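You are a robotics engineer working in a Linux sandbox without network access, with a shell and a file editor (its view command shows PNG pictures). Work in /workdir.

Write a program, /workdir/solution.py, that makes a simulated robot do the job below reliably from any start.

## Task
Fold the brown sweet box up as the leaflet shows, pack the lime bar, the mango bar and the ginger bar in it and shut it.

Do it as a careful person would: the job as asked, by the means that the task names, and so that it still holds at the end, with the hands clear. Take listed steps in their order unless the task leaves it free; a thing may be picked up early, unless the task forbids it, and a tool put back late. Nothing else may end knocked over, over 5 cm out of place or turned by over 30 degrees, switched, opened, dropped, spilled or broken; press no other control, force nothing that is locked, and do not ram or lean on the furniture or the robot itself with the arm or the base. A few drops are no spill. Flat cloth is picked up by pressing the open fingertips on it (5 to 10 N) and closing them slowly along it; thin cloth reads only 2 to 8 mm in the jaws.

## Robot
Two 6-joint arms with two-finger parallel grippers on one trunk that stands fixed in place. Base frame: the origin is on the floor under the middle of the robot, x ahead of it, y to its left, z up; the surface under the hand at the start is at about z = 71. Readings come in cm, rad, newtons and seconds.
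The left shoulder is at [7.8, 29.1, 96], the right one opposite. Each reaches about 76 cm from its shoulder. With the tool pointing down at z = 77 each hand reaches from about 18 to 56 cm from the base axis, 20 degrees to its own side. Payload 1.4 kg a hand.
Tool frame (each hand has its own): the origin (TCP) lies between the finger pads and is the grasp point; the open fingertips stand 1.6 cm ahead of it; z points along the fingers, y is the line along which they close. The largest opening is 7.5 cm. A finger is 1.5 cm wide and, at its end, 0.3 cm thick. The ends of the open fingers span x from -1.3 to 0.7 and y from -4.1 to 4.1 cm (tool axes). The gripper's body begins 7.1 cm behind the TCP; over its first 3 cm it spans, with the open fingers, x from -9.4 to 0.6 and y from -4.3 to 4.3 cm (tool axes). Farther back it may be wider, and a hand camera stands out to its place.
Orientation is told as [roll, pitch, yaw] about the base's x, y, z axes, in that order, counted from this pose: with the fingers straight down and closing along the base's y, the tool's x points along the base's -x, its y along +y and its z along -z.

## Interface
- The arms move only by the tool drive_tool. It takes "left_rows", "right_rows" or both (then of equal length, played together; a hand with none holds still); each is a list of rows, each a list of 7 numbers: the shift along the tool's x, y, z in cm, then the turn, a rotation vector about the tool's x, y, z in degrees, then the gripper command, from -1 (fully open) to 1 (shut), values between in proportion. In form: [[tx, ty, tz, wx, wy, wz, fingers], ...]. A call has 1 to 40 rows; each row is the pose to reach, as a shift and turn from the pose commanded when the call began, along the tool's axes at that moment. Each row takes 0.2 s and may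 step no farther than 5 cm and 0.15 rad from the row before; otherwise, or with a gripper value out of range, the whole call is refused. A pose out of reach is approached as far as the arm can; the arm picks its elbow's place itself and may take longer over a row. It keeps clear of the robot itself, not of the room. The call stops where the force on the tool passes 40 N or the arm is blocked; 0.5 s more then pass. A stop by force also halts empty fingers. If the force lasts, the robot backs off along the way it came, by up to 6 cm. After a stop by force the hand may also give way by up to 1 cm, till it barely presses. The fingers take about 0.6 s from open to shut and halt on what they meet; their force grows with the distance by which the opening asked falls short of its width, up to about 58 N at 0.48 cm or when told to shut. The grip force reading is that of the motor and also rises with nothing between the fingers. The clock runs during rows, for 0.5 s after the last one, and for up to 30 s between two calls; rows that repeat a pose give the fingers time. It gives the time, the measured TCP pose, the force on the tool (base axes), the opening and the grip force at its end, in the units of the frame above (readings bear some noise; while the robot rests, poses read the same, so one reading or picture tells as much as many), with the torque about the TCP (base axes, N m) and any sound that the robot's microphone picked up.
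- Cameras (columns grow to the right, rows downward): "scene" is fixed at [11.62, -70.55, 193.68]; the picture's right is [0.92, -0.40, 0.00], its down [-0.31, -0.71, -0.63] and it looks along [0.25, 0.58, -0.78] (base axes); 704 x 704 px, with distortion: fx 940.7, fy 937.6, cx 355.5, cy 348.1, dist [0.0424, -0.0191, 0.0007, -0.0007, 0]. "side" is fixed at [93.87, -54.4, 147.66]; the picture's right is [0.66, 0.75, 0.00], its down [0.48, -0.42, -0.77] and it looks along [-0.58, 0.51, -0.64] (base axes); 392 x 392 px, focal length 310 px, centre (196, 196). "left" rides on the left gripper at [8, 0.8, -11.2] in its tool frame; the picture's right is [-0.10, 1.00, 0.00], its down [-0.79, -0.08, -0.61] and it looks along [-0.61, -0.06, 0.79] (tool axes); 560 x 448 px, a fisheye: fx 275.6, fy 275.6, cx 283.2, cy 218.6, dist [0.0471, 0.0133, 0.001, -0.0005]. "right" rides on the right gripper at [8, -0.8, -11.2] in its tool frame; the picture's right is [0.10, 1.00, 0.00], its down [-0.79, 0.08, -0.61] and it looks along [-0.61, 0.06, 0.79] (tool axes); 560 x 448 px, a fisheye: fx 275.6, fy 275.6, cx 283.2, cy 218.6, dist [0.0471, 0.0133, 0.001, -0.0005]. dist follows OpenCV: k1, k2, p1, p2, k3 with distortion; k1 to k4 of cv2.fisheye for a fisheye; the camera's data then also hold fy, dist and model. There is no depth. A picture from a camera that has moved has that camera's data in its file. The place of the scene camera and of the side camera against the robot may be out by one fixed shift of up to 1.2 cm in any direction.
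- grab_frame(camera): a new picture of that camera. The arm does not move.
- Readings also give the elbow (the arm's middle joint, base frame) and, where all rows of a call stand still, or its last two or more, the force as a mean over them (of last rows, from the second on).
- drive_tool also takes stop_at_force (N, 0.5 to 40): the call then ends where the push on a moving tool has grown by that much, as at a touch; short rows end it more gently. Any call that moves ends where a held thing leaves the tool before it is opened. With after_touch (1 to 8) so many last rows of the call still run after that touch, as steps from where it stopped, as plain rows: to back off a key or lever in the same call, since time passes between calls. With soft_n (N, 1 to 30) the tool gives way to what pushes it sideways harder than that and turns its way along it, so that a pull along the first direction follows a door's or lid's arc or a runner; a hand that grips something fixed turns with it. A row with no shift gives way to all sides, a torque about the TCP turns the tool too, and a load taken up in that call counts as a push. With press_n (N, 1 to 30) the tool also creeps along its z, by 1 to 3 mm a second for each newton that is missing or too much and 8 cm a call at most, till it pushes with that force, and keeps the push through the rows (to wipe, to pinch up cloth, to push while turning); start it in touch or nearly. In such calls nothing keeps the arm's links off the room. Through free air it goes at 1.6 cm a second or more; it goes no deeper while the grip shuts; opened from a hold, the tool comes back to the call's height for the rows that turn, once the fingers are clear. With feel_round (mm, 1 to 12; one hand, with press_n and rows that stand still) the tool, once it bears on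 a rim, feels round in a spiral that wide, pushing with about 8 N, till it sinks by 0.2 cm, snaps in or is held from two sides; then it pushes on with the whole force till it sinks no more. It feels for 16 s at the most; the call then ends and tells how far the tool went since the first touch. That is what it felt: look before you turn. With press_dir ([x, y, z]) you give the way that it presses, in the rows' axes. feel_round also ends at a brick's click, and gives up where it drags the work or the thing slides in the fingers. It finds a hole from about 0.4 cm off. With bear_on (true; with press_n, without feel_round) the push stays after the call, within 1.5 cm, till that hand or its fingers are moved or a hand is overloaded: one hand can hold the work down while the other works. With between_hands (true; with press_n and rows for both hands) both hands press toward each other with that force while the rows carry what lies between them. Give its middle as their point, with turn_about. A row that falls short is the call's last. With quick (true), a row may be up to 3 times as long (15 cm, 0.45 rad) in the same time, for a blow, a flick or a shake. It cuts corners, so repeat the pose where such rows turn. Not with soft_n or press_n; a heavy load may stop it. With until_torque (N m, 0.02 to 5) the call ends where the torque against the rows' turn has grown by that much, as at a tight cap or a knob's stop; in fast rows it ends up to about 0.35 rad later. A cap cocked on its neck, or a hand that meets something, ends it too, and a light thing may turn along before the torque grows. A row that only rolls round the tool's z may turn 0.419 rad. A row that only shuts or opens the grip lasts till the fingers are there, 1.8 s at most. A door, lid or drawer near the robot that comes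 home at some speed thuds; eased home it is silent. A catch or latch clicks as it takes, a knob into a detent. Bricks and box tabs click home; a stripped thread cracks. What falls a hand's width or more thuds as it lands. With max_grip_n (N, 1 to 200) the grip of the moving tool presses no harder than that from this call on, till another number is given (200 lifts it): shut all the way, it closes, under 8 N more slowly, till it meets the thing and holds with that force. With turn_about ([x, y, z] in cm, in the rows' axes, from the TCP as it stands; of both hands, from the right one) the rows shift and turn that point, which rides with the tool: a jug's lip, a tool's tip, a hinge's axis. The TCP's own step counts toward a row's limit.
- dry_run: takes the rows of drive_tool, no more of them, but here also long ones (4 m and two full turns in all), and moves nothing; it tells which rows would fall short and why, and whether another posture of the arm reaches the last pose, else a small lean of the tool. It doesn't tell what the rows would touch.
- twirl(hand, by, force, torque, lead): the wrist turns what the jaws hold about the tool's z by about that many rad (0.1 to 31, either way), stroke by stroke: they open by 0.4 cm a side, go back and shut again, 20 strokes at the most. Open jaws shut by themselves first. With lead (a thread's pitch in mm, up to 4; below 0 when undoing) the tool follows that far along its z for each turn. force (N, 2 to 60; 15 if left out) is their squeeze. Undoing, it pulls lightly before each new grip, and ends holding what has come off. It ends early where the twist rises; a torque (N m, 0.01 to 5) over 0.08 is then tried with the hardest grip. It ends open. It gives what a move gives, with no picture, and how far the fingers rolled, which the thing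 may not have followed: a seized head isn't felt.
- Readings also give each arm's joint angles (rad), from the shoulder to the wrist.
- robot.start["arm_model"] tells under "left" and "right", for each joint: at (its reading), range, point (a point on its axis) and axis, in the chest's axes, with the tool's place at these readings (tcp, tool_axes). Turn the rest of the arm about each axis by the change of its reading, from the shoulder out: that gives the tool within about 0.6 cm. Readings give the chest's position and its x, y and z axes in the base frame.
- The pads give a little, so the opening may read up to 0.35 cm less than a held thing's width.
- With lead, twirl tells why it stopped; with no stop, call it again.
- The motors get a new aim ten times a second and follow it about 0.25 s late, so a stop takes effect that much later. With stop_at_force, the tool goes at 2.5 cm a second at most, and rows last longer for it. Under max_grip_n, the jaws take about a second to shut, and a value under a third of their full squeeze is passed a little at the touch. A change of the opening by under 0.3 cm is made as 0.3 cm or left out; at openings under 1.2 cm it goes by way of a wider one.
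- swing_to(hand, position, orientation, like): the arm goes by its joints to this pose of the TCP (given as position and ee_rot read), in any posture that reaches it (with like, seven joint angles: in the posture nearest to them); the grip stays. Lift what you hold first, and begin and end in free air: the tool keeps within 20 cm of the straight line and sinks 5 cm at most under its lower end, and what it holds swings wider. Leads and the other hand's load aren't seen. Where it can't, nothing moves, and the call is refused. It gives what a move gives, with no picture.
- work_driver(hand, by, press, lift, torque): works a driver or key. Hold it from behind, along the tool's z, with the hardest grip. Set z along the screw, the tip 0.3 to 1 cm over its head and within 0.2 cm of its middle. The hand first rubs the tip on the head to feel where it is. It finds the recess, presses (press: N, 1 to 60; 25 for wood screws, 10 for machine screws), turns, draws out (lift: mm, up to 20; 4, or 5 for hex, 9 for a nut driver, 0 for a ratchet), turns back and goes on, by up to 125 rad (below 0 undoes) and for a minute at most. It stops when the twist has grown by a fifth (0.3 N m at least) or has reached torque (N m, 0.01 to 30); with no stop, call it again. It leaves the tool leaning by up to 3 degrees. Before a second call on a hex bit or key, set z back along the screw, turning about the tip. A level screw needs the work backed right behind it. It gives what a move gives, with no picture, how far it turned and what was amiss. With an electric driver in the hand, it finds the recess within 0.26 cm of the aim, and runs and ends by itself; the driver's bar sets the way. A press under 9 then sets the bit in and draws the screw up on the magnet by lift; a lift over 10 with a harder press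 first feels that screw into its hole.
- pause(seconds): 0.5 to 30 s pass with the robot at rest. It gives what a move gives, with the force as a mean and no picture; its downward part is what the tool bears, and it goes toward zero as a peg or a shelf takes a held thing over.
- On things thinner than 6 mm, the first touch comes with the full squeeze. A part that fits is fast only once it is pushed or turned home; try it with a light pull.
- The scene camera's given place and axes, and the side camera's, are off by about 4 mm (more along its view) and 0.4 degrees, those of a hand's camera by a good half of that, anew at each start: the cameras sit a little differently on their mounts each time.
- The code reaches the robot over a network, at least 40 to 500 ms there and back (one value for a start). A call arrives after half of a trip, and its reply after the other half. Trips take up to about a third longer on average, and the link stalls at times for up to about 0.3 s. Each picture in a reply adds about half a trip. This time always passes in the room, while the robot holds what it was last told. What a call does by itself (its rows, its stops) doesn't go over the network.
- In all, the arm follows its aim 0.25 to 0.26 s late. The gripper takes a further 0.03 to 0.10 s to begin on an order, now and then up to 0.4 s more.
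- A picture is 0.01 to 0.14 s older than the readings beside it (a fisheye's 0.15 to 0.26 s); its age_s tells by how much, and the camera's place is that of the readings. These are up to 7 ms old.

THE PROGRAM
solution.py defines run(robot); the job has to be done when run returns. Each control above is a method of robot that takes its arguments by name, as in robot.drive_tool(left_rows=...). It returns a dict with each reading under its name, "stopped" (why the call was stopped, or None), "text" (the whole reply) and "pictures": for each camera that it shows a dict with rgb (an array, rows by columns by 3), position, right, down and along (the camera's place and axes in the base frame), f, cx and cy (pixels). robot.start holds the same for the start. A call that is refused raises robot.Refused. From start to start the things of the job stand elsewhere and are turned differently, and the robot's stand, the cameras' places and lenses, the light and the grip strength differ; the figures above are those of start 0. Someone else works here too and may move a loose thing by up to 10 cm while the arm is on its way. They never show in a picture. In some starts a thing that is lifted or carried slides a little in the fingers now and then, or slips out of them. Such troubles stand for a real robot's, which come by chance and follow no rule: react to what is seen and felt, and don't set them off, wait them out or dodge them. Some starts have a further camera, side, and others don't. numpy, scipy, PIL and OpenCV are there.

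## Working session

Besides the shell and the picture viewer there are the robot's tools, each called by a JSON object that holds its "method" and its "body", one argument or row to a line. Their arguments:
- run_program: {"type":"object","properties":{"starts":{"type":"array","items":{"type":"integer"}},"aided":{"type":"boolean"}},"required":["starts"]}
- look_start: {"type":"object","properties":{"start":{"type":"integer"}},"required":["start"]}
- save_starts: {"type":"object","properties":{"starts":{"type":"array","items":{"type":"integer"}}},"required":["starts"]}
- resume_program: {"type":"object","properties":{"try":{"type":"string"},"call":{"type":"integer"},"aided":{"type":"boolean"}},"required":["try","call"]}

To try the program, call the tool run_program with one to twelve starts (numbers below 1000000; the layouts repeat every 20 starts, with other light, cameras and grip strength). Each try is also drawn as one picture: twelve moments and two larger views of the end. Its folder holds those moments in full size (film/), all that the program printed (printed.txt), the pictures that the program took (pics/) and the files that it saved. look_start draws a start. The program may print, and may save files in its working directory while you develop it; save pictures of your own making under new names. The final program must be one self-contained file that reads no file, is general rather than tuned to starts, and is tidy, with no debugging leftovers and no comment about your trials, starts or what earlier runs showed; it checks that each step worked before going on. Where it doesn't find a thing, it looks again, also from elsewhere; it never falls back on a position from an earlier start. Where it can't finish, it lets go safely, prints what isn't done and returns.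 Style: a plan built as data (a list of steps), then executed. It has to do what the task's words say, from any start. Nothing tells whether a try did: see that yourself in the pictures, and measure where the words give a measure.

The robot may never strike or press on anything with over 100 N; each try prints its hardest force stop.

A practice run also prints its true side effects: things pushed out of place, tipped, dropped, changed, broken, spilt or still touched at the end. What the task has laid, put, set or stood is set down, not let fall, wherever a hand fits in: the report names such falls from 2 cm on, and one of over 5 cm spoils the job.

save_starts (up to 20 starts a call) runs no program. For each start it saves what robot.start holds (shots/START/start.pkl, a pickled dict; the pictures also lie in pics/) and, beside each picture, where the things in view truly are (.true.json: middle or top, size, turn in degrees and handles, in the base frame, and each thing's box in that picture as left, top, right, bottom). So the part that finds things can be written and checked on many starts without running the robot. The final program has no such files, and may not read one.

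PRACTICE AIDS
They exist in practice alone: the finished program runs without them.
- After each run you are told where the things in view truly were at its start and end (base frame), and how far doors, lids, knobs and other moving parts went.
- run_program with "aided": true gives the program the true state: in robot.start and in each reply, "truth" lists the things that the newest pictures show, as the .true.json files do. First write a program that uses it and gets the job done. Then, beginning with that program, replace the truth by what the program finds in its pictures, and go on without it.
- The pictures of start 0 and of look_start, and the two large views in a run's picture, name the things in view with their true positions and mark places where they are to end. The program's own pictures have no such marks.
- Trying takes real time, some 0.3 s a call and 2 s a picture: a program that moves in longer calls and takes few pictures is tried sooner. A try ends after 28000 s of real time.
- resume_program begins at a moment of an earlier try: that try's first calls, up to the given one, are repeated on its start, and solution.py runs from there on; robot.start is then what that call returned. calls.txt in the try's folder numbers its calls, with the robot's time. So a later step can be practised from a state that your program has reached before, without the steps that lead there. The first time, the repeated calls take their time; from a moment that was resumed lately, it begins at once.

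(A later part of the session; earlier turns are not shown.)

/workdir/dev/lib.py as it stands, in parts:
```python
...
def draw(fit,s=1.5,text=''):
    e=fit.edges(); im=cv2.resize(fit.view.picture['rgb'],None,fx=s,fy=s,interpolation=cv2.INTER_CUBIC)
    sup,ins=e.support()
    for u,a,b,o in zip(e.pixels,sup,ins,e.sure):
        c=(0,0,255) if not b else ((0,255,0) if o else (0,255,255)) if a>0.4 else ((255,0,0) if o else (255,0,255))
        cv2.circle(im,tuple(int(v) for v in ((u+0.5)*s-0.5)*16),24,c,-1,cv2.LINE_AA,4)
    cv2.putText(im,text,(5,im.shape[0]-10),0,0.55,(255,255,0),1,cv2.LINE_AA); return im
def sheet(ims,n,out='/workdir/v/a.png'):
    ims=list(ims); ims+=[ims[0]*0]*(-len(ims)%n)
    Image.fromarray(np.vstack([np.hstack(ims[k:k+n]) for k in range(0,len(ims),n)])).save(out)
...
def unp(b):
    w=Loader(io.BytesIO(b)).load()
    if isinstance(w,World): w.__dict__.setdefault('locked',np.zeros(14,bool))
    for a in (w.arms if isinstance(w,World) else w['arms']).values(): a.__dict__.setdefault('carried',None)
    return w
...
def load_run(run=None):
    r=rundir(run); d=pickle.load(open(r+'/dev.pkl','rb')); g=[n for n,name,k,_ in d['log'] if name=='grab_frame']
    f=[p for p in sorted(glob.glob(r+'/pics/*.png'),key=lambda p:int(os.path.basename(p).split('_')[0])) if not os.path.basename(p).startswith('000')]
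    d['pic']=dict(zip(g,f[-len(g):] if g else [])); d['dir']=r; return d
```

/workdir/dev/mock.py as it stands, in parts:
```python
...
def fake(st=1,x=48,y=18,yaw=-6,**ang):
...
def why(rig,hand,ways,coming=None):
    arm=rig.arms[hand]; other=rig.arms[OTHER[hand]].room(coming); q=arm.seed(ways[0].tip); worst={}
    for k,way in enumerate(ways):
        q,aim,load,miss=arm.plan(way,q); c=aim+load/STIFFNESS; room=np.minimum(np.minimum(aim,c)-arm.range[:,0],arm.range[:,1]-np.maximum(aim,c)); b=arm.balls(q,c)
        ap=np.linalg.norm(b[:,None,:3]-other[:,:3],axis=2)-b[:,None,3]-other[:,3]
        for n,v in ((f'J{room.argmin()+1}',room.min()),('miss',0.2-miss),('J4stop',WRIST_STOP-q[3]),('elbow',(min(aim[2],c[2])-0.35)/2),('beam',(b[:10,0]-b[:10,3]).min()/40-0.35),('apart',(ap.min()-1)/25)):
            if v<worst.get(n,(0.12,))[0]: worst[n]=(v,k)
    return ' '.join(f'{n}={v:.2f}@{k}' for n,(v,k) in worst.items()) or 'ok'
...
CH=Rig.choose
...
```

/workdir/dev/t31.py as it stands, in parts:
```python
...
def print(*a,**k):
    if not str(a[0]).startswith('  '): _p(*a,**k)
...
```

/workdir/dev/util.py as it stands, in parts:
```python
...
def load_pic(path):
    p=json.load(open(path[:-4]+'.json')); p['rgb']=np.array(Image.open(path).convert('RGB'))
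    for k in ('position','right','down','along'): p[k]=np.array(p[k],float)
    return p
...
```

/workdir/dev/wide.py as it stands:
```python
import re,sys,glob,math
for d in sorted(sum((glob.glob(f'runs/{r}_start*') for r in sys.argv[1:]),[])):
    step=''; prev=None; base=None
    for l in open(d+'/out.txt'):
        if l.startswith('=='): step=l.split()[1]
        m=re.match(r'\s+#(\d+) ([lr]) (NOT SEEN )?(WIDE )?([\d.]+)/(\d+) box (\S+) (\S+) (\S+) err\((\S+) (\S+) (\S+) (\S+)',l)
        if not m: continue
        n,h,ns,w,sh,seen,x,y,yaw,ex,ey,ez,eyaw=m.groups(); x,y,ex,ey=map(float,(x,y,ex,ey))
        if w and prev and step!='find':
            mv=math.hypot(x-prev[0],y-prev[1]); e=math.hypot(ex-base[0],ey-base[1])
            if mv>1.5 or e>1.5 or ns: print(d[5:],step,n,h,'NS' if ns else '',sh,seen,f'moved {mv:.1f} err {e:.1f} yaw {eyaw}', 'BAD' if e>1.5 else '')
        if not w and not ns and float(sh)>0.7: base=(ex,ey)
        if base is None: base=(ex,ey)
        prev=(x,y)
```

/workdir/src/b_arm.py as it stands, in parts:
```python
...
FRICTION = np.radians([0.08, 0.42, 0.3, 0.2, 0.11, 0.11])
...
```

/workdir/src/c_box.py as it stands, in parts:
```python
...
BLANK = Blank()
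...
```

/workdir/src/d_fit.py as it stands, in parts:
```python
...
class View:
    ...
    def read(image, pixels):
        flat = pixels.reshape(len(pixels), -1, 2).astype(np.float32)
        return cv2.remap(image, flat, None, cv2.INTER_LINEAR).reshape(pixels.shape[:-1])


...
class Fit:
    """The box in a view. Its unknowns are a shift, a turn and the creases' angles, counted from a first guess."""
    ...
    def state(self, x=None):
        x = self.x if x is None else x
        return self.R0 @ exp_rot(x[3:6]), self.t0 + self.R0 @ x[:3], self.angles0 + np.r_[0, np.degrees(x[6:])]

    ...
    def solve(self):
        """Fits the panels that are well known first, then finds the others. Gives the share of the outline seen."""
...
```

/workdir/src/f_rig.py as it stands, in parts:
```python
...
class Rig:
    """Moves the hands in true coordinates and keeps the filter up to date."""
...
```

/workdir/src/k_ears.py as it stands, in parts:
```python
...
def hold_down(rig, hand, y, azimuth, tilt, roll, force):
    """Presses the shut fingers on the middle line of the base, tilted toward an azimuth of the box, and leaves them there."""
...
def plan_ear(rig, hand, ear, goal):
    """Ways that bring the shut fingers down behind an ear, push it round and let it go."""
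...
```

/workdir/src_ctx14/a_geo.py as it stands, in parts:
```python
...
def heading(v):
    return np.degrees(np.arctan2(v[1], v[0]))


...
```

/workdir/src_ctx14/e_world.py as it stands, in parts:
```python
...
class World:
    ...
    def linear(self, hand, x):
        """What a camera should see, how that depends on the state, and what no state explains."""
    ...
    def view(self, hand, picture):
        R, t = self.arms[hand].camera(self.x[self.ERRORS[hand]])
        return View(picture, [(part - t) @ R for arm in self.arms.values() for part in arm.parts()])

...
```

```bash
cd /workdir && cat src/d_fit.py; cat dev/bench3.py | head -50
```

```text
# ---------------------------------------------------------------- fitting the box to a picture

class View:
    """A picture of a hand camera. Points are given in the camera's axes."""

    def __init__(self, picture, covers=()):
        self.picture = picture
        self.rgb = cv2.GaussianBlur(picture['rgb'].astype(np.float32), (0, 0), 0.7)
        red, green, blue = cv2.split(cv2.GaussianBlur(self.rgb, (0, 0), 0.8) + 3)
        warm, yellow = np.log(red / green), np.log(green / blue)
        card = (warm > 0.02) & (warm < 0.42) & (yellow > 0.17) & (yellow > 0.95 * warm)
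        level = np.percentile(red[card], 70) if card.sum() > 2000 else 150
        blocked = (red < 0.42 * level) & (yellow + warm < 0.4) | (red < 0.2 * level)
        self.card = (card & (red > 0.2 * level)).astype(np.float32)
        self.open = np.ones_like(red)
        for points in covers:
            ahead = points[unit(points)[:, 2] > 0.15]
            if len(ahead) > 2:
                cv2.fillConvexPoly(self.open, cv2.convexHull(self.project(ahead).astype(np.int32)), 0)
        self.free = self.open * ~blocked
        self.tan, self.hue = ((self.rgb[..., 1] - k * self.rgb[..., 2]).clip(0) + 0.07 * level for k in (0.55, 0.88))
        self.chroma = ((green + 3) ** 2 / (red + 3) / (blue + 3)) ** 1.2

    def project(self, points):
        p, k = self.picture, self.picture['dist']
        radius = np.hypot(points[..., 0], points[..., 1]) + 1e-9
        angle = np.arctan2(radius, points[..., 2]).clip(0, 1.45)
        a2 = angle * angle
        scale = angle * (1 + a2 * (k[0] + a2 * (k[1] + a2 * (k[2] + a2 * k[3])))) / radius
        return points[..., :2] * scale[..., None] * (p['f'], p.get('fy', p['f'])) + (p['cx'], p['cy'])

    def rays(self, pixels):
        p, k = self.picture, self.picture['dist']
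        flat = (pixels - (p['cx'], p['cy'])) / (p['f'], p.get('fy', p['f']))
        angles = np.linspace(0, 1.45, 100)
        angle = np.interp(np.linalg.norm(flat, axis=1), angles * np.polyval([*k[3::-1], 1], angles ** 2), angles)
        return np.column_stack([unit(flat) * np.sin(angle)[:, None], np.cos(angle)])

    @staticmethod
    def read(image, pixels):
        flat = pixels.reshape(len(pixels), -1, 2).astype(np.float32)
        return cv2.remap(image, flat, None, cv2.INTER_LINEAR).reshape(pixels.shape[:-1])


class Edges:
    """The edges of the box that a view should show.

    Faces that look up are bright and upright ones mostly dark, which tells the sense of most steps across them.
    """

    def __init__(self, view, R0, t0, angles, panels=None):
        B = BLANK
        R, t = B.fold(R0, t0, angles)
        side = -np.sign(np.einsum('ki,ki->k', R[:, :, 2], t))
        faces = R[:, :, 2] * side[:, None]
        light = (faces @ R0[:, 2]).clip(0, 1)
        pick = np.arange(len(B.owner)) if panels is None else np.flatnonzero(panels[B.owner])
        owner, crease, parent = B.owner[pick], B.crease[pick], B.parent[B.owner[pick]]
        middle = np.einsum('nij,nj->ni', R[owner], B.points[pick]) + t[owner]
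        out, face = np.einsum('nij,nj->ni', R[owner], B.normals[pick]), faces[owner]
        along = cross(out, face)
        aside = unit(cross(middle, along))
        aside *= np.sign((aside * (out - 0.05 * face)).sum(1))[:, None]
        face_seen, cut_seen = (aside * out).sum(1), -(aside * face).sum(1) * ~crease
        fold = crease & (side[parent] == side[owner])
        corner = (face + faces[parent]) / (1 + (face * faces[parent]).sum(1)).clip(0.5)[:, None]
        near = middle + HALF_CARD * np.where(fold[:, None], corner, np.where(crease[:, None], aside, face))
        far = np.where(crease[:, None], near, middle - HALF_CARD * face)
        ahead, met = (part.reshape(3, -1) for part in B.depth(
            R, t, np.vstack([near - 0.1 * aside, near + 0.4 * aside, far + 0.15 * aside]), np.tile(owner, 3)))
        own, rim, behind = light[owner], 0.75 * (out @ R0[:, 2]).clip(0, 1), np.where(np.isinf(ahead), 0.2, light[met])
        cut, alone = cut_seen > 0.25, np.isinf(ahead[1]) & (np.isinf(ahead[2]) | ~crease)
        first = (ahead[0] < 0.3) & (face_seen > 0.08) & ((ahead[1] < 0.3) | fold & (met[1] == parent))
        first &= cut | alone | (np.abs(own - behind[1]) > 0.45) & np.isfinite(ahead[1]) & (fold | (ahead[0] < 0))
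        second = (cut_seen > 0.4) & (ahead[2] < -0.3) & (np.isfinite(ahead[2]) | (own < 0.45))
        points = np.vstack([near, far])
        pixels = view.project(points)
        shown = np.r_[first, second] & (np.abs(pixels - (280, 224)) < (274, 218)).all(1) & (unit(points)[:, 2] > 0.5)
        keep, step = np.flatnonzero(shown) % len(pick), np.r_[own - np.where(cut, rim, behind[1]), rim - behind[2]][shown]
        self.outline = np.r_[alone & ((own >= 0.45) | (cut_seen <= 0.4)), np.isinf(ahead[2])][shown]
        self.sure = self.outline | np.r_[~cut, np.zeros(len(pick), bool)][shown]
        self.signed, self.edge = np.abs(step) > 0.25, np.r_[B.edge[pick], 200 + B.edge[pick]][shown]
        self.points, self.pixels, self.owner = points[shown], pixels[shown], owner[keep]
        self.aside = aside[keep] * np.where(self.outline | (step > -0.25), 1, -1)[:, None]
        self.signed &= ~self.outline | (step > 0)
        self.along = (view.project(self.points + 0.02 * along[keep]) - self.pixels) / 0.02
        self.normal = unit(self.along[:, ::-1] * (1, -1))
        scale = ((view.project(self.points + 0.02 * self.aside) - self.pixels) * self.normal).sum(1) / 0.02
        self.normal *= np.sign(scale)[:, None]
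        self.scale = np.abs(scale)
        self.weight = np.minimum(1, np.linalg.norm(self.along, axis=1) / 8)
        self.view, self.R, self.t = view, R, t

    def jacobian(self):
        """Pixels across each edge for a shift and a turn of the box, in its axes, and for each crease."""
        B, R, t = BLANK, self.R, self.t
        force = self.aside * self.scale[:, None]
        axes = np.einsum('kij,kj->ki', R, B.axis)[1:]
        pivots = (np.einsum('kij,kj->ki', R, B.pivot) + t)[1:]
        moment = cross(self.points, force)
        creases = (moment @ axes.T - force @ cross(axes, pivots).T) * B.below[1:, self.owner].T
        return np.hstack([force @ R[0], cross(self.points - t[0], force) @ R[0], creases])

    def search(self, image, reach, count=4):
        """The strongest steps across each edge: their offsets and strengths, and whether the edge is in sight."""
        view, offsets = self.view, np.arange(-2 * reach - 6, 2 * reach + 11) / 2
        line = self.pixels[:, None] + offsets[:, None] * self.normal[:, None]
        tan = sum(view.read(image, line + k * self.along[:, None]) for k in (-0.2, -0.1, 0, 0.1, 0.2))
        card, free = view.read(view.card, line), view.read(view.free, line)
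        inner, outer = tan[:, 3:-11], tan[:, 7:-7]
        rise = np.where(self.signed[:, None] | (image is not view.tan), inner - outer, np.abs(inner - outer))
        step = rise / (inner + outer + 1e-3)
        before, here, after = rise[:, :-2], rise[:, 1:-1], rise[:, 2:]
        strength = ((step[:, 1:-1] - 0.025) / 0.09).clip(0, 1.3) * (here >= before) * (here > after)
        strength *= card[:, 1:-15] * np.maximum(free[:, 15:-1], free[:, 12:-4])
        place = offsets[6:-10] + 0.25 * (before - after) / np.minimum(before - 2 * here + after, -1e-6)
        best = np.argsort(-strength * (1 - 0.3 * np.abs(offsets[6:-10]) / reach), 1)[:, :count]
        middle = 2 * reach + 6
        in_sight = free[:, middle - 5] * np.maximum(free[:, middle + 9], free[:, middle + 6]) > 0.5
        strength = np.take_along_axis(strength, best, 1)
        return np.take_along_axis(place, best, 1) * (strength > 0), strength, in_sight

    def support(self, width=1.3):
        """How well the picture bears out each edge, from 0 to 1, and whether it is in sight."""
        if len(self.pixels) == 0:
            return np.zeros(0), np.zeros(0, bool)
        support = 0
        for image in (self.view.tan, self.view.hue, self.view.chroma):
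            place, strength, in_sight = self.search(image, 4, 2)
            support = np.maximum(support, (strength.clip(0, 1) * np.exp(-0.5 * (place / width) ** 2)).max(1))
        return support, in_sight

    def score(self, width=1.3):
        if len(self.pixels) == 0:
            return 0.0
        support, in_sight = self.support(width)
        card_beyond = self.view.read(self.view.card, self.pixels + 5 * self.normal)
        merit = np.where(self.outline, support - 0.35 - 0.5 * card_beyond, 0.6 * (support - 0.25))
        return float((self.weight * in_sight * merit).sum())


class Fit:
    """The box in a view. Its unknowns are a shift, a turn and the creases' angles, counted from a first guess."""

    def __init__(self, view, R0, t0, angles, spread):
        self.view, self.R0, self.t0, self.angles0 = view, R0, t0, angles
        self.spread, self.prior = spread, np.linalg.inv(spread)
        self.x = np.zeros(len(spread))
        self.information = np.zeros_like(spread)

    def state(self, x=None):
        x = self.x if x is None else x
        return self.R0 @ exp_rot(x[3:6]), self.t0 + self.R0 @ x[:3], self.angles0 + np.r_[0, np.degrees(x[6:])]

    def edges(self, x=None, panels=None):
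        return Edges(self.view, *self.state(x), panels)

    def refine(self, spread, panels=None, tries=1):
        """Pulls the edges onto the steps that lie within the given spread, from several beginnings."""
        edges = self.edges(panels=panels)
        if len(edges.pixels) < 10:
            return
        J = edges.jacobian()
        wide = np.sqrt(np.einsum('ni,ij,nj->n', J, spread, J))
        reach = int(np.clip(2.5 * np.percentile(wide, 85), 4, 40))
        by_light, by_colour = edges.search(self.view.tan, reach), edges.search(self.view.chroma, reach, 2)
        place = np.hstack([by_light[0], by_colour[0]])
        strength = np.hstack([by_light[1], 0.5 * by_colour[1] * edges.outline[:, None]])
        share = edges.weight / (1 + np.bincount(edges.edge)[edges.edge] / 5)
        noise = 0.25 + 0.015 * edges.scale
        d = np.random.default_rng(0).standard_normal((tries, len(spread))) @ np.linalg.cholesky(spread).T
        d[0] = 0
        first = np.clip(np.median(wide) / (2 if tries > 1 else 1), 1.5, 7)
        for width in np.r_[np.geomspace(first, 1.0, 7), 0.8]:
            miss = place - (d @ J.T)[..., None]
            liking = strength * np.exp(-0.5 * (miss / width) ** 2)
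            miss = np.take_along_axis(miss, liking.argmax(2)[..., None], 2)[..., 0]
            liking = liking.max(2).clip(0, 1)
            w = liking * share / (noise ** 2 + (width - 0.8) ** 2)
            information = (J.T * w[:, None]) @ J
            pull = (w * miss) @ J - (self.x + d) @ self.prior
            d += np.linalg.solve(information + self.prior, pull[..., None])[..., 0]
        cost = np.einsum('mi,ij,mj->m', self.x + d, self.prior, self.x + d)
        best = np.argmax(liking @ edges.weight - 0.5 * cost)
        self.x, self.information = self.x + d[best], information[best]

    def left_over(self):
        return np.linalg.inv(self.information + self.prior)

    def swing(self, panel):
        """Tries all likely angles of one crease. Tells whether one of them stands out."""
        k = 5 + panel
        sigma, angles = np.sqrt(self.spread[k, k]), np.radians(np.arange(-21, 180, 1.5) - self.angles0[panel])
        angles, expected = angles[np.abs(angles) < 4 * sigma], self.edges(panels=BLANK.below[panel])
        if expected.weight @ expected.support()[1] < 3:
            return False
        merits = np.array([self.edges(np.r_[self.x[:k], angle, self.x[k + 1:]], BLANK.below[panel]).score(1.8)
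                           for angle in angles]) - 0.4 * (angles / sigma) ** 2
        best = np.argmax(merits)
        clear = merits[best] > merits[np.abs(angles - angles[best]) > 0.14].max(initial=0) + 1.5
        self.x[k] = angles[best] if clear else 0
        return clear

    def places(self):
        """The likeliest places of the box on the table, far round the first guess."""
        edges = self.edges()
        R, t, angles = self.state()
        flat_R, flat_t = BLANK.fold(np.eye(3), np.zeros(3), angles)
        pick = np.flatnonzero(~BLANK.crease | (angles[BLANK.owner] > 30))[::3]
        owner = BLANK.owner[pick]
        points = np.einsum('nij,nj->ni', flat_R[owner], BLANK.points[pick]) + flat_t[owner]
        along = np.einsum('nij,nj->ni', flat_R[owner], cross(EZ, BLANK.normals[pick]))
        shifts = np.array([(x, y, 0) for x in np.arange(-14, 14.1) for y in np.arange(-14, 14.1)])
        tan, found = cv2.GaussianBlur(self.view.tan * (0.7 + 0.3 * self.view.card), (0, 0), 1.5), []
        for yaw in np.arange(-44, 45, 4.0):
            Q = R @ turn(EZ, yaw)
            aside = unit(cross(points @ Q.T + t, along @ Q.T))
            aside *= np.sign((aside * (np.einsum('nij,nj->ni', flat_R[owner], BLANK.normals[pick]) @ Q.T)).sum(1))[:, None]
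            outline = np.isinf(BLANK.depth(Q @ flat_R, flat_t @ Q.T + t, points @ Q.T + t + 0.8 * aside, -1)[0])
            where = (points @ Q.T)[outline] + (t + shifts @ R.T)[:, None]
            inner, outer = (self.view.project(where + k * aside[outline]) for k in (-0.8, 0.8))
            a, b = self.view.read(tan, inner), self.view.read(tan, outer)
            step = np.tanh(8 * (a - b) / (a + b + 1e-3))
            in_sight = self.view.read(self.view.free, inner) * self.view.read(self.view.free, outer)
            score = (in_sight * (np.minimum(step, self.view.read(self.view.card, inner)) - 0.3)).sum(1)
            found += [(score[i], np.r_[shifts[i], 0, 0, np.radians(yaw)]) for i in np.argsort(-score)[:3]]
        best = []
        for _, x in sorted(found, key=lambda item: -item[0]):
            if len(best) < 4 and all(np.abs((x - y) * (1, 1, 1, 1, 1, 16)).max() > 1.5 for y in best):
                best.append(x)
        return best

    def solve(self):
        """Fits the panels that are well known first, then finds the others. Gives the share of the outline seen."""
        loose = [i for i in range(1, len(BLANK.names)) if self.spread[5 + i, 5 + i] > np.radians(4) ** 2]
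        firm = ~BLANK.below[loose].any(0)
        self.refine(self.spread, firm, tries=40)
        if loose:
            self.refine(4 * self.left_over(), firm)
        found = {panel: self.swing(panel) for panel in loose + (loose if len(loose) > 1 else [])}
        known = ~BLANK.below[[panel for panel in loose if not found[panel]]].any(0)
        near = self.left_over() * 4
        near = np.linalg.inv(np.linalg.inv(near) + np.diag([0] * 6 + [np.radians(2.5) ** -2] * (len(near) - 6)))
        self.refine(near, known, tries=12)
        self.refine(self.left_over(), known)
        edges = self.edges(panels=known)
        support, in_sight = edges.support()
        weight = edges.weight * in_sight * np.where(edges.outline, 1, edges.sure * (0.25 + 0.5 * support))
        self.seen, self.share = weight.sum(), (weight * support).sum() / (weight.sum() + 5)
        self.merit = (weight * (support - 0.4)).sum()
        return self
"""bench3.py [old] RUNS: perturbed-prior recovery"""
exec(open('/workdir/dev/lib.py').read())
args=sys.argv[1:]
if args[0]=='old':
    args=args[1:]; _d=Blank.depth; Blank.depth=lambda *a:_d(*a)[0]; exec(open('dev/d_fit_old.py').read()); exec(open('dev/e_world_old.py').read())
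rng=np.random.default_rng(1)
for run in args:
    d=load_run(run); S=[];D=[];E=[];U=0;t0=time.time(); L=[l for l in d['looks'] if l[0] in d['pic'] and l[3]]
    for n,h,blob,T in L[::max(1,len(L)//24)]:
        w=unp(blob); p=load_pic(d['pic'][n]); v=w.view(h,p); T={t['name'].replace('brown sweet box','').strip():t for t in T}
        for k in BLANK.names[1:]:
            if k in T and abs(T[k]['now']-w.angle(k))>5: w.expect(k,T[k]['now'],2)
        seen,H,noise=w.linear(h,w.x); f=Fit(v,*seen,H@w.P@H.T+4*noise).solve(); S.append(f.share)
        C=[k for k in BLANK.names[1:] if k in T and T[k]['now']>5 and not ('front' in k or 'wall' in k) or k=='inner wall' and k in T and 5<T[k]['now']<90]
        w.stir(0.5,2); w.x[[0,1,3]]+=rng.normal(size=3)*(0.5,0.5,0.035); k=None
        if C: k=C[rng.integers(len(C))]; w.expect(k,T[k]['now']+rng.normal()*8,10)
        seen,H,noise=w.linear(h,w.x); g=Fit(v,*seen,H@w.P@H.T+4*noise).solve()
        b=w.between(f.state(),g.state()); D.append(np.linalg.norm(b[:6]*(1,1,1,8,8,8)))
        if k:
            i=BLANK.index[k]
            if g.left_over()[5+i,5+i]<np.radians(4)**2: E.append(g.state()[2][i]-T[k]['now'])
            else: U+=1
    E=np.array(E+[0]); D=np.array(D)
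    print(f"{run:12} n {len(S)} share {np.percentile(S,[0,20,50])} drift {np.percentile(D,[50,80])} lost {(D>0.6).sum()} | unsettled {U} wrong {(abs(E)>6).sum()} bias {np.median(E):.1f} mad {np.median(abs(E)):.1f} t {time.time()-t0:.0f}")
```

```bash
cd /workdir && cat dev/pics.py; cat > dev/ov.py <<'E'
"""ov.py RUN n,n,.. overlay of the local fit"""
exec(open('/workdir/dev/lib.py').read())
d=load_run(sys.argv[1]); ims=[]
for n in map(int,sys.argv[2].split(',')):
    _,h,blob,T=[l for l in d['looks'] if l[0]==n][0]; w=unp(blob); v=w.view(h,load_pic(d['pic'][n]))
    seen,H,noise=w.linear(h,w.x); f=Fit(v,*seen,H@w.P@H.T+4*noise).solve()
    ims.append(draw(f,1.5,f'{n} {f.share:.2f} {f.seen:.0f}'))
    print(n,{k:(round(a),{t['name'].replace('brown sweet box','').strip():t.get('now') for t in T}.get(k)) for k,a in zip(BLANK.names,f.state()[2])})
sheet(ims,2)
E
python3 dev/ov.py 073_start19 1328,1352
```

```text
"""pics.py RUN n,n,n [crop x0,y0,x1,y1] [cols] [scale] [fit]"""
exec(open('/workdir/dev/lib.py').read())
d=load_run(sys.argv[1] if sys.argv[1]!='-' else None); o=dict(a.split('=') for a in sys.argv[3:]); ims=[]; s=float(o.get('s',1)); c=[int(v) for v in o.get('c','0,0,560,448').split(',')]
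for n in map(int,sys.argv[2].split(',')):
    p=load_pic(d['pic'][n]); L=[l for l in d['looks'] if l[0]==n]
    if L and o.get('fit'):
        w=unp(L[0][2]); v=w.view(L[0][1],p); f,_=w.fit(L[0][1],v); im=draw(f,s); im[cv2.resize(v.free,im.shape[1::-1])<0.5,2]=110; print(n,round(f.share,2),round(f.seen),f.state()[2].round())
    else: im=cv2.resize(p['rgb'],None,fx=s,fy=s,interpolation=cv2.INTER_CUBIC)
    if p['rgb'].shape[0]!=448: im=cv2.resize(im,(int(560*s),int(448*s)))
    im=im[int(c[1]*s):int(c[3]*s),int(c[0]*s):int(c[2]*s)].copy(); cv2.putText(im,str(n),(4,18),0,0.6,(255,255,0),2); ims.append(im)
sheet(ims,int(o.get('n',min(3,len(ims)))))
1328 {'base': (0, None), 'left side': (91, 90.0), 'left front ear': (90, None), 'left back ear': (87, 86.4), 'right side': (90, 88.7), 'right front ear': (91, None), 'right back ear': (97, 90.3), 'front wall': (88, None), 'wall top': (80, 79.8), 'inner wall': (102, None), 'back wall': (47, 44.3), 'lid': (0, 0.6), 'lid flap': (65, 64.7), 'left lid wing': (93, 94.2), 'right lid wing': (99, 96.4)}
1352 {'base': (0, None), 'left side': (93, 90.0), 'left front ear': (87, 89.6), 'left back ear': (84, 86.4), 'right side': (90, 88.7), 'right front ear': (90, 89.6), 'right back ear': (92, 90.3), 'front wall': (89, 89.5), 'wall top': (79, 79.8), 'inner wall': (101, 99.2), 'back wall': (44, 44.1), 'lid': (1, None), 'lid flap': (69, None), 'left lid wing': (94, None), 'right lid wing': (103, 96.4)}
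```

View /workdir/v/a.png

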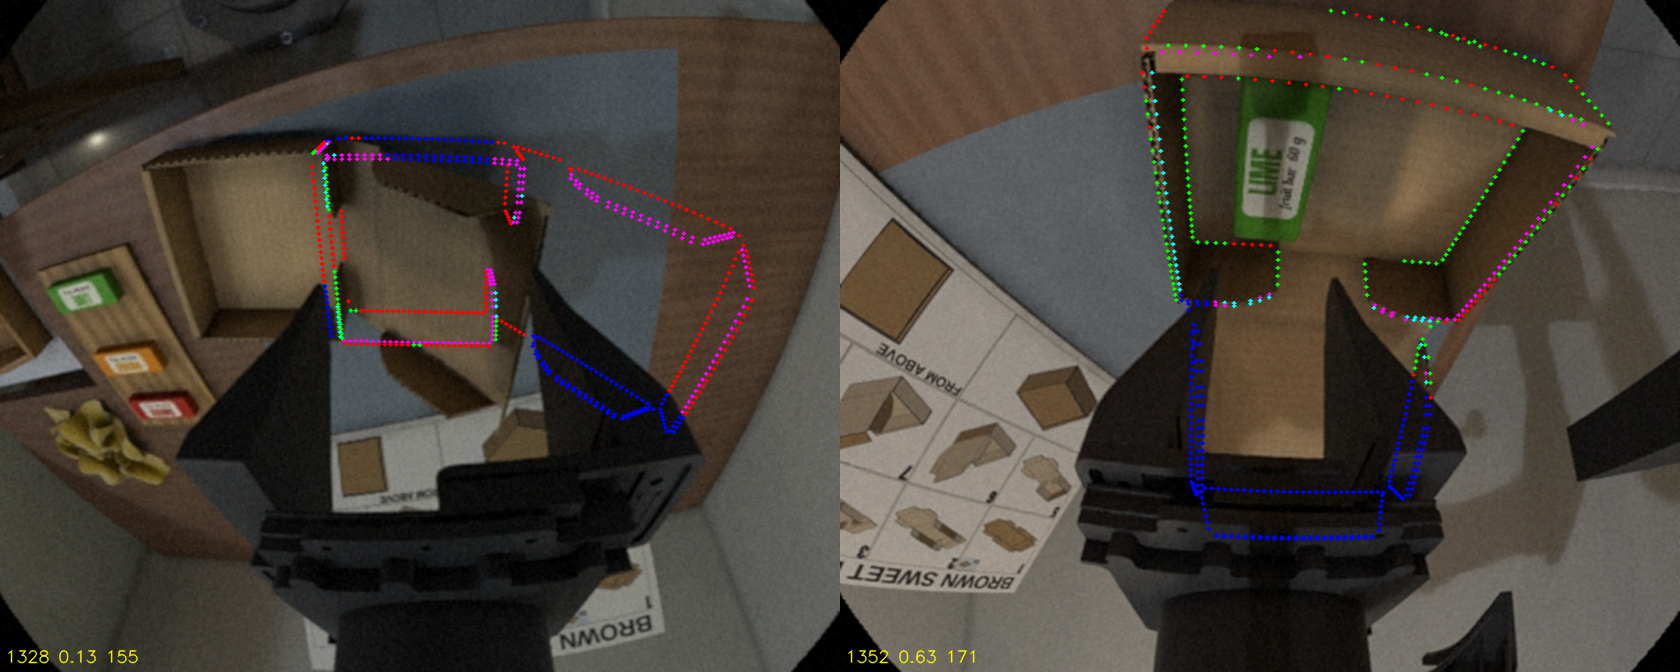

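```bash
cd /workdir && sed -n '/tabs of the front wall do not/,$p' runs/073_start0/out.txt | cut -c1-200 | head -64
```

```text
roll the front wall into its slots: the tabs of the front wall do not click home
  #962 l 0.81/183 box 42.9 13.7 -7 err(0.5 -0.1 -0.2 0 t0) rs 92/87
  #965 l 0.71/109 box 42.9 13.8 -7 err(0.5 -0.0 -0.2 0 t0)
  #973 l 0.65/126 box 42.3 10.4 -10 err(0.4 -0.1 -0.2 0 t0) lfe 93/87
  #976 l 0.78/150 box 42.4 10.5 -10 err(0.5 -0.0 -0.2 0 t0) lfe 93/87
    hold l tip [0.4  3.69 0.53] z [-0.   -0.61 -0.79] dq [ 0.   0.2 -0.5  0.4  0.6 -0.1] gap 0.0
  #981 r 0.80/94 box 42.4 10.5 -10 err(0.5 -0.0 -0.2 0 t0) lfe 93/87
      force [ 0.08  2.74 -3.89] miss [-0.25 -0.42 -0.97]    #985 true {'fw': 71.5, 'lfe': 88.3}
      force [ 0.04  3.04 -3.8 ] miss [-0.21 -0.36 -0.84]    #987 true {'fw': 79.1, 'rfe': 91.7, 'lfe': 88.9}
      force [-0.09  1.96 -4.  ] miss [-0.24 -0.49 -0.82]    #991 true {'fw': 89.4, 'rfe': 91.6, 'rs': 83.4}
      force [  0.28   5.28 -11.76] miss [-0.34 -0.56 -1.77]    #995 true {'fw': 90.9, 'rfe': 94.1, 'lfe': 99.0, 'rs': 83.3}
      force [  0.51   6.08 -13.6 ] miss [-0.34 -0.47 -2.47]    #999 true {'fw': 90.9, 'rfe': 94.2, 'lfe': 100.1, 'rs': 83.3}
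      force [  0.49   5.65 -15.56] miss [-0.38 -0.43 -3.3 ]    #1000 true {'fw': 90.9, 'rfe': 94.2, 'lfe': 100.3, 'rs': 83.3}
      force [  0.19   4.96 -15.95] miss [-0.39 -0.34 -3.28]    #1003 true {'fw': 90.9, 'rfe': 94.2, 'lfe': 100.7, 'rs': 83.3}
      force [ -0.06   4.26 -15.46] miss [-0.35 -0.37 -3.37]    #1006 true {'fw': 90.9, 'rfe': 94.2, 'lfe': 100.3, 'rs': 83.3}
      force [ -0.38   3.14 -13.76] miss [-0.35 -0.36 -3.41]    #1009 true {'fw': 90.9, 'rfe': 94.1, 'lfe': 99.6, 'rs': 83.3}
      force [ -0.89   1.7  -11.94] miss [-0.52 -0.58 -3.52]    #1013 true {'wt': 34.3, 'iw': 97.5, 'fw': 90.7, 'rfe': 92.3}
    rolled r tip [ 0.52 -6.17  5.12] z [ 0.01  0.05 -1.  ] dq [-0.4 -3.7 -0.6  1.8 -1.3 -0.3] gap 1.15
    #1013 true {'wt': 34.3, 'iw': 97.5, 'fw': 90.7, 'rfe': 92.3}
      force [-0.22  0.74 -3.92] miss [-2.11 -0.4  -3.34]    #1017 true {'iw': 84.5, 'fw': 90.4, 'rfe': 92.3}
      force [-1.46  0.91 -3.61] miss [-3.41 -0.27 -3.61]    #1020 true {'iw': 84.5, 'fw': 90.5, 'rfe': 92.5}
    pinch r tip [ 0.08 -6.75  5.44] z [ 0.74 -0.02 -0.67] dq [-0.2 -0.3  0.7 -0.5  0.6 -0.3] gap 1.23
    #1021 true {'iw': 92.6, 'fw': 87.8}
  #1026 l NOT SEEN 0.47/108 box 42.4 10.5 -10 err(0.2 -0.6 -0.6 0 t3) lfe 90/90 fw 90/90 wt 56/31 iw 121/122
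      force [ 0.07 -0.23 -0.13] miss [ 0.04 -0.11 -0.  ]    #1027 true {'wt': 30.3, 'iw': 125.5}
  #1029 l NOT SEEN 0.50/106 box 42.4 10.5 -10 err(0.2 -0.6 -0.6 1 t3) wt 56/30 iw 121/126
      force [ 0.37 -0.48 -1.91] miss [ 0.01  0.04 -0.45]    #1031 true {'wt': 31.4, 'iw': 126.7}
    (10, 0, 6, 0.59, 28.6) l tip [ 5.4  -6.87  5.79] z [-0.   -0.43 -0.9 ] dq [ 0.1 -0.8 -0.2  0.9 -0.4  0.3] gap 0.0
    #1034 true {'wt': 32.4, 'iw': 127.7, 'fw': 90.5}
    (18, 0, 6, 0.59, 27.4) l tip [ 5.12 -6.96  5.57] z [-0.01 -0.43 -0.9 ] dq [ 0.2 -0.3 -0.6  1.5 -0.6  0.6] gap 0.0
    #1036 true {'wt': 34.7, 'iw': 127.8, 'fw': 90.5}
   #1038  left hand out of reach, approached as far as the arm can=row 2 (row 2: the arm would meet the other arm; short by 0.4 cm and 0.017 rad)
    (25, 0, 6, 0.73, 8.9) l tip [ 5.06 -6.86  5.16] z [-0.02 -0.42 -0.91] dq [0. 0. 0. 0. 0. 0.] gap 0.0
    #1038 true {'wt': 52.0, 'iw': 107.9, 'fw': 88.6}
   #1040  left hand out of reach, approached as far as the arm can=row 1 (row 1: the arm would meet the other arm; short by 0.9 cm and 0.017 rad)
    (25, 0, 30, 0.63, 26.5) l tip [ 5.06 -6.86  5.16] z [-0.02 -0.42 -0.91] dq [0. 0. 0. 0. 0. 0.] gap 0.0
    #1040 true {'wt': 52.1, 'iw': 118.5, 'fw': 90.0}
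   #1042  left hand out of reach, approached as far as the arm can=row 1 (row 1: the arm would meet the other arm; short by 0.8 cm and 0.017 rad)
    (25, 0, 6, 0.73, 8.4) l tip [ 5.06 -6.85  5.11] z [-0.02 -0.42 -0.91] dq [0. 0. 0. 0. 0. 0.] gap 0.0
    #1042 true {'wt': 58.9, 'iw': 101.8, 'fw': 88.3}
   #1044  left hand out of reach, approached as far as the arm can=row 2 (row 2: the arm would meet the other arm; short by 0.7 cm and 0.017 rad)
    (25, 1.5, 6, 1.44, 0.0) l tip [ 5.04 -6.83  4.91] z [-0.02 -0.42 -0.91] dq [0. 0. 0. 0. 0. 0.] gap 0.0
    #1044 true {'wt': 74.4, 'iw': 78.7, 'fw': 87.3}
   #1046  left hand out of reach, approached as far as the arm can=row 1 (row 1: the arm would meet the other arm; short by 0.8 cm and 0.017 rad)
    (25, 2.2, 6, 2.13, 0.1) l tip [ 5.04 -6.81  4.88] z [-0.02 -0.42 -0.91] dq [0. 0. 0. 0. 0. 0.] gap 0.0
    #1046 true {'wt': 77.1, 'iw': 78.2, 'fw': 87.6}
   #1048  left hand out of reach, approached as far as the arm can=row 1 (row 1: the arm would meet the other arm; short by 0.9 cm and 0.017 rad)
    (28, 2.2, 6, 2.13, 0.0) l tip [ 5.04 -6.71  4.79] z [-0.02 -0.42 -0.91] dq [0. 0. 0. 0. 0. 0.] gap 0.0
    #1048 true {'wt': 85.8, 'iw': 78.1, 'fw': 88.5}
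   #1050  left hand out of reach, approached as far as the arm can=row 1 (row 1: the arm would meet the other arm; short by 0.8 cm and 0.017 rad)
    (25, 1.7, 30, 1.75, 0.0) l tip [ 5.04 -6.71  4.78] z [-0.02 -0.42 -0.91] dq [0. 0. 0. 0. 0. 0.] gap 0.0
    #1050 true {'wt': 86.2, 'iw': 77.5, 'fw': 88.5}
   #1051  right hand out of reach, approached as far as the arm can=row 1 (row 1: the arm would meet the other arm; short by 0.3 cm and 0.0 rad)
   #1052  left hand out of reach, approached as far as the arm can=row 1 (row 1: the arm would meet the other arm; short by 0.9 cm and 0.017 rad)
    (25, 0, 30, 0.0, 37.6) l tip [ 5.04 -6.71  4.78] z [-0.02 -0.42 -0.91] dq [0. 0. 0. 0. 0. 0.] gap 0.0
    #1052 true {'wt': 86.5, 'iw': 77.0, 'fw': 88.5}
   #1054  left hand out of reach, approached as far as the arm can=row 1 (row 1: the arm would meet the other arm; short by 0.9 cm and 0.017 rad)
    (25, 0, 6, 0.0, 38.1) l tip [ 5.04 -6.71  4.77] z [-0.02 -0.42 -0.91] dq [0. 0. 0. 0. 0. 0.] gap 0.0
    #1054 true {'wt': 87.0, 'iw': 76.3, 'fw': 88.5}
   #1056  left hand out of reach, approached as far as the arm can=row 1 (row 1: the arm would meet the other arm; short by 0.9 cm and 0.017 rad)
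    (28, 0, 6, 0.0, 38.1) l tip [ 5.03 -6.7   4.77] z [-0.02 -0.42 -0.91] dq [0. 0. 0. 0. 0. 0.] gap 0.0
    #1056 true {'wt': 87.4, 'iw': 75.6, 'fw': 88.5}
   #1057  right hand out of reach, approached as far as the arm can=row 1 (row 1: the arm would meet the other arm; short by 0.3 cm and 0.0 rad)
   #1058  left hand out of reach, approached as far as the arm can=row 1 (row 1: the arm would meet the other arm; short by 0.9 cm and 0.017 rad)
```

```bash
cd /workdir
cp -r src src_ctx15; cat > dev/t37.py <<'E'
exec(open('/workdir/dev/mock.py').read())
import builtins
def print(*a,**k): pass
P=builtins.print
rig=fake(1,40.5,17.5,-10,left_side=88,right_side=82,inner_wall=28,left_back_ear=85)
for hold in ((-2.5,75,36,90,12),(-4,75,36,90,12),(-4,60,36,90,12)):
    rig=fake(1,40.5,17.5,-10,left_side=88,right_side=82,inner_wall=28,left_back_ear=85)
    hold_down(rig,'right',*hold); P(hold,rig.said)
    def choose(self,hand,options,what,coming=None):
        for ways,bonus,R in sorted(options,key=lambda o:-o[1])[:14]:
            w=self.world; P('   ',f'{bonus:.3f} tilt {np.degrees(np.arccos(-R[2,2])):.0f} x {heading(R[:,0])-w.yaw:.0f}',why(self,hand,ways))
        R=CH(self,hand,options,what,coming); P('  ->',f'tilt {np.degrees(np.arccos(-R[2,2])):.0f} x {heading(R[:,0])-self.world.yaw:.0f}'); return R
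    Rig.choose=choose; plan_ear(rig,'left','right back ear',148); Rig.choose=CH
P(np.degrees(rig.arms['left'].range).round())
E
python3 dev/t37.py
```

```text
(-2.5, 75, 36, 90, 12) r at [ 0.6 -2.4  0.3] tilt 36 az 75 x 165 q [44. 57. 86.  3. 78. 73.] cap 0.92
    -0.062 tilt 0 x -119 apart=0.02@4
    -0.065 tilt 0 x -104 apart=0.00@4
    -0.071 tilt 0 x -89 apart=-0.01@4
    -0.073 tilt 0 x -74 apart=0.02@4
    -0.081 tilt 12 x -119 apart=-0.02@4
    -0.085 tilt 12 x -104 apart=-0.03@4
    -0.089 tilt 0 x -134 apart=0.07@4
    -0.094 tilt 12 x -134 apart=0.04@4
    -0.095 tilt 12 x -89 apart=-0.00@4
    -0.102 tilt 12 x -75 apart=-0.00@4
    -0.109 tilt 22 x -117 apart=-0.02@4
    -0.111 tilt 22 x -132 apart=0.04@4
    -0.114 tilt 22 x -103 apart=-0.05@4
    -0.118 tilt 0 x -149 ok
  -> tilt 0 x -149
(-4, 75, 36, 90, 12) r at [ 0.6 -3.9  0.3] tilt 36 az 75 x 165 q [43. 55. 91.  0. 77. 72.] cap 0.95
    -0.062 tilt 0 x -119 apart=0.07@4
    -0.065 tilt 0 x -104 apart=0.06@4
    -0.071 tilt 0 x -89 apart=0.05@4
    -0.073 tilt 0 x -74 apart=0.08@4
    -0.081 tilt 12 x -119 apart=0.03@4
    -0.085 tilt 12 x -104 apart=0.02@4
    -0.089 tilt 0 x -134 apart=0.12@4
    -0.094 tilt 12 x -134 apart=0.09@4
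    -0.095 tilt 12 x -89 apart=0.04@4
    -0.102 tilt 12 x -75 apart=0.05@4
    -0.109 tilt 22 x -117 apart=0.03@4
    -0.111 tilt 22 x -132 apart=0.08@4
    -0.114 tilt 22 x -103 apart=-0.00@4
    -0.118 tilt 0 x -149 ok
  -> tilt 0 x -149
(-4, 60, 36, 90, 12) r at [ 0.6 -4.1  0.3] tilt 36 az 60 x 150 q [46. 52. 98. -6. 88. 87.] cap 0.87
    -0.062 tilt 0 x -119 apart=0.08@4
    -0.065 tilt 0 x -104 apart=0.07@4
    -0.071 tilt 0 x -89 apart=0.09@4
    -0.073 tilt 0 x -74 ok
    -0.081 tilt 12 x -119 apart=0.03@4
    -0.085 tilt 12 x -104 apart=0.03@4
    -0.089 tilt 0 x -134 apart=0.11@4
    -0.094 tilt 12 x -134 apart=0.07@4
    -0.095 tilt 12 x -89 apart=0.06@4
    -0.102 tilt 12 x -75 apart=0.09@4
    -0.109 tilt 22 x -117 apart=0.01@4
    -0.111 tilt 22 x -132 apart=0.06@4
    -0.114 tilt 22 x -103 apart=-0.01@4
    -0.118 tilt 0 x -149 ok
  -> tilt 0 x -74
[[-148.  173.]
 [ -88.  118.]
 [   2.  175.]
 [ -88.   88.]
 [   2.  178.]
 [-118.  118.]]
```

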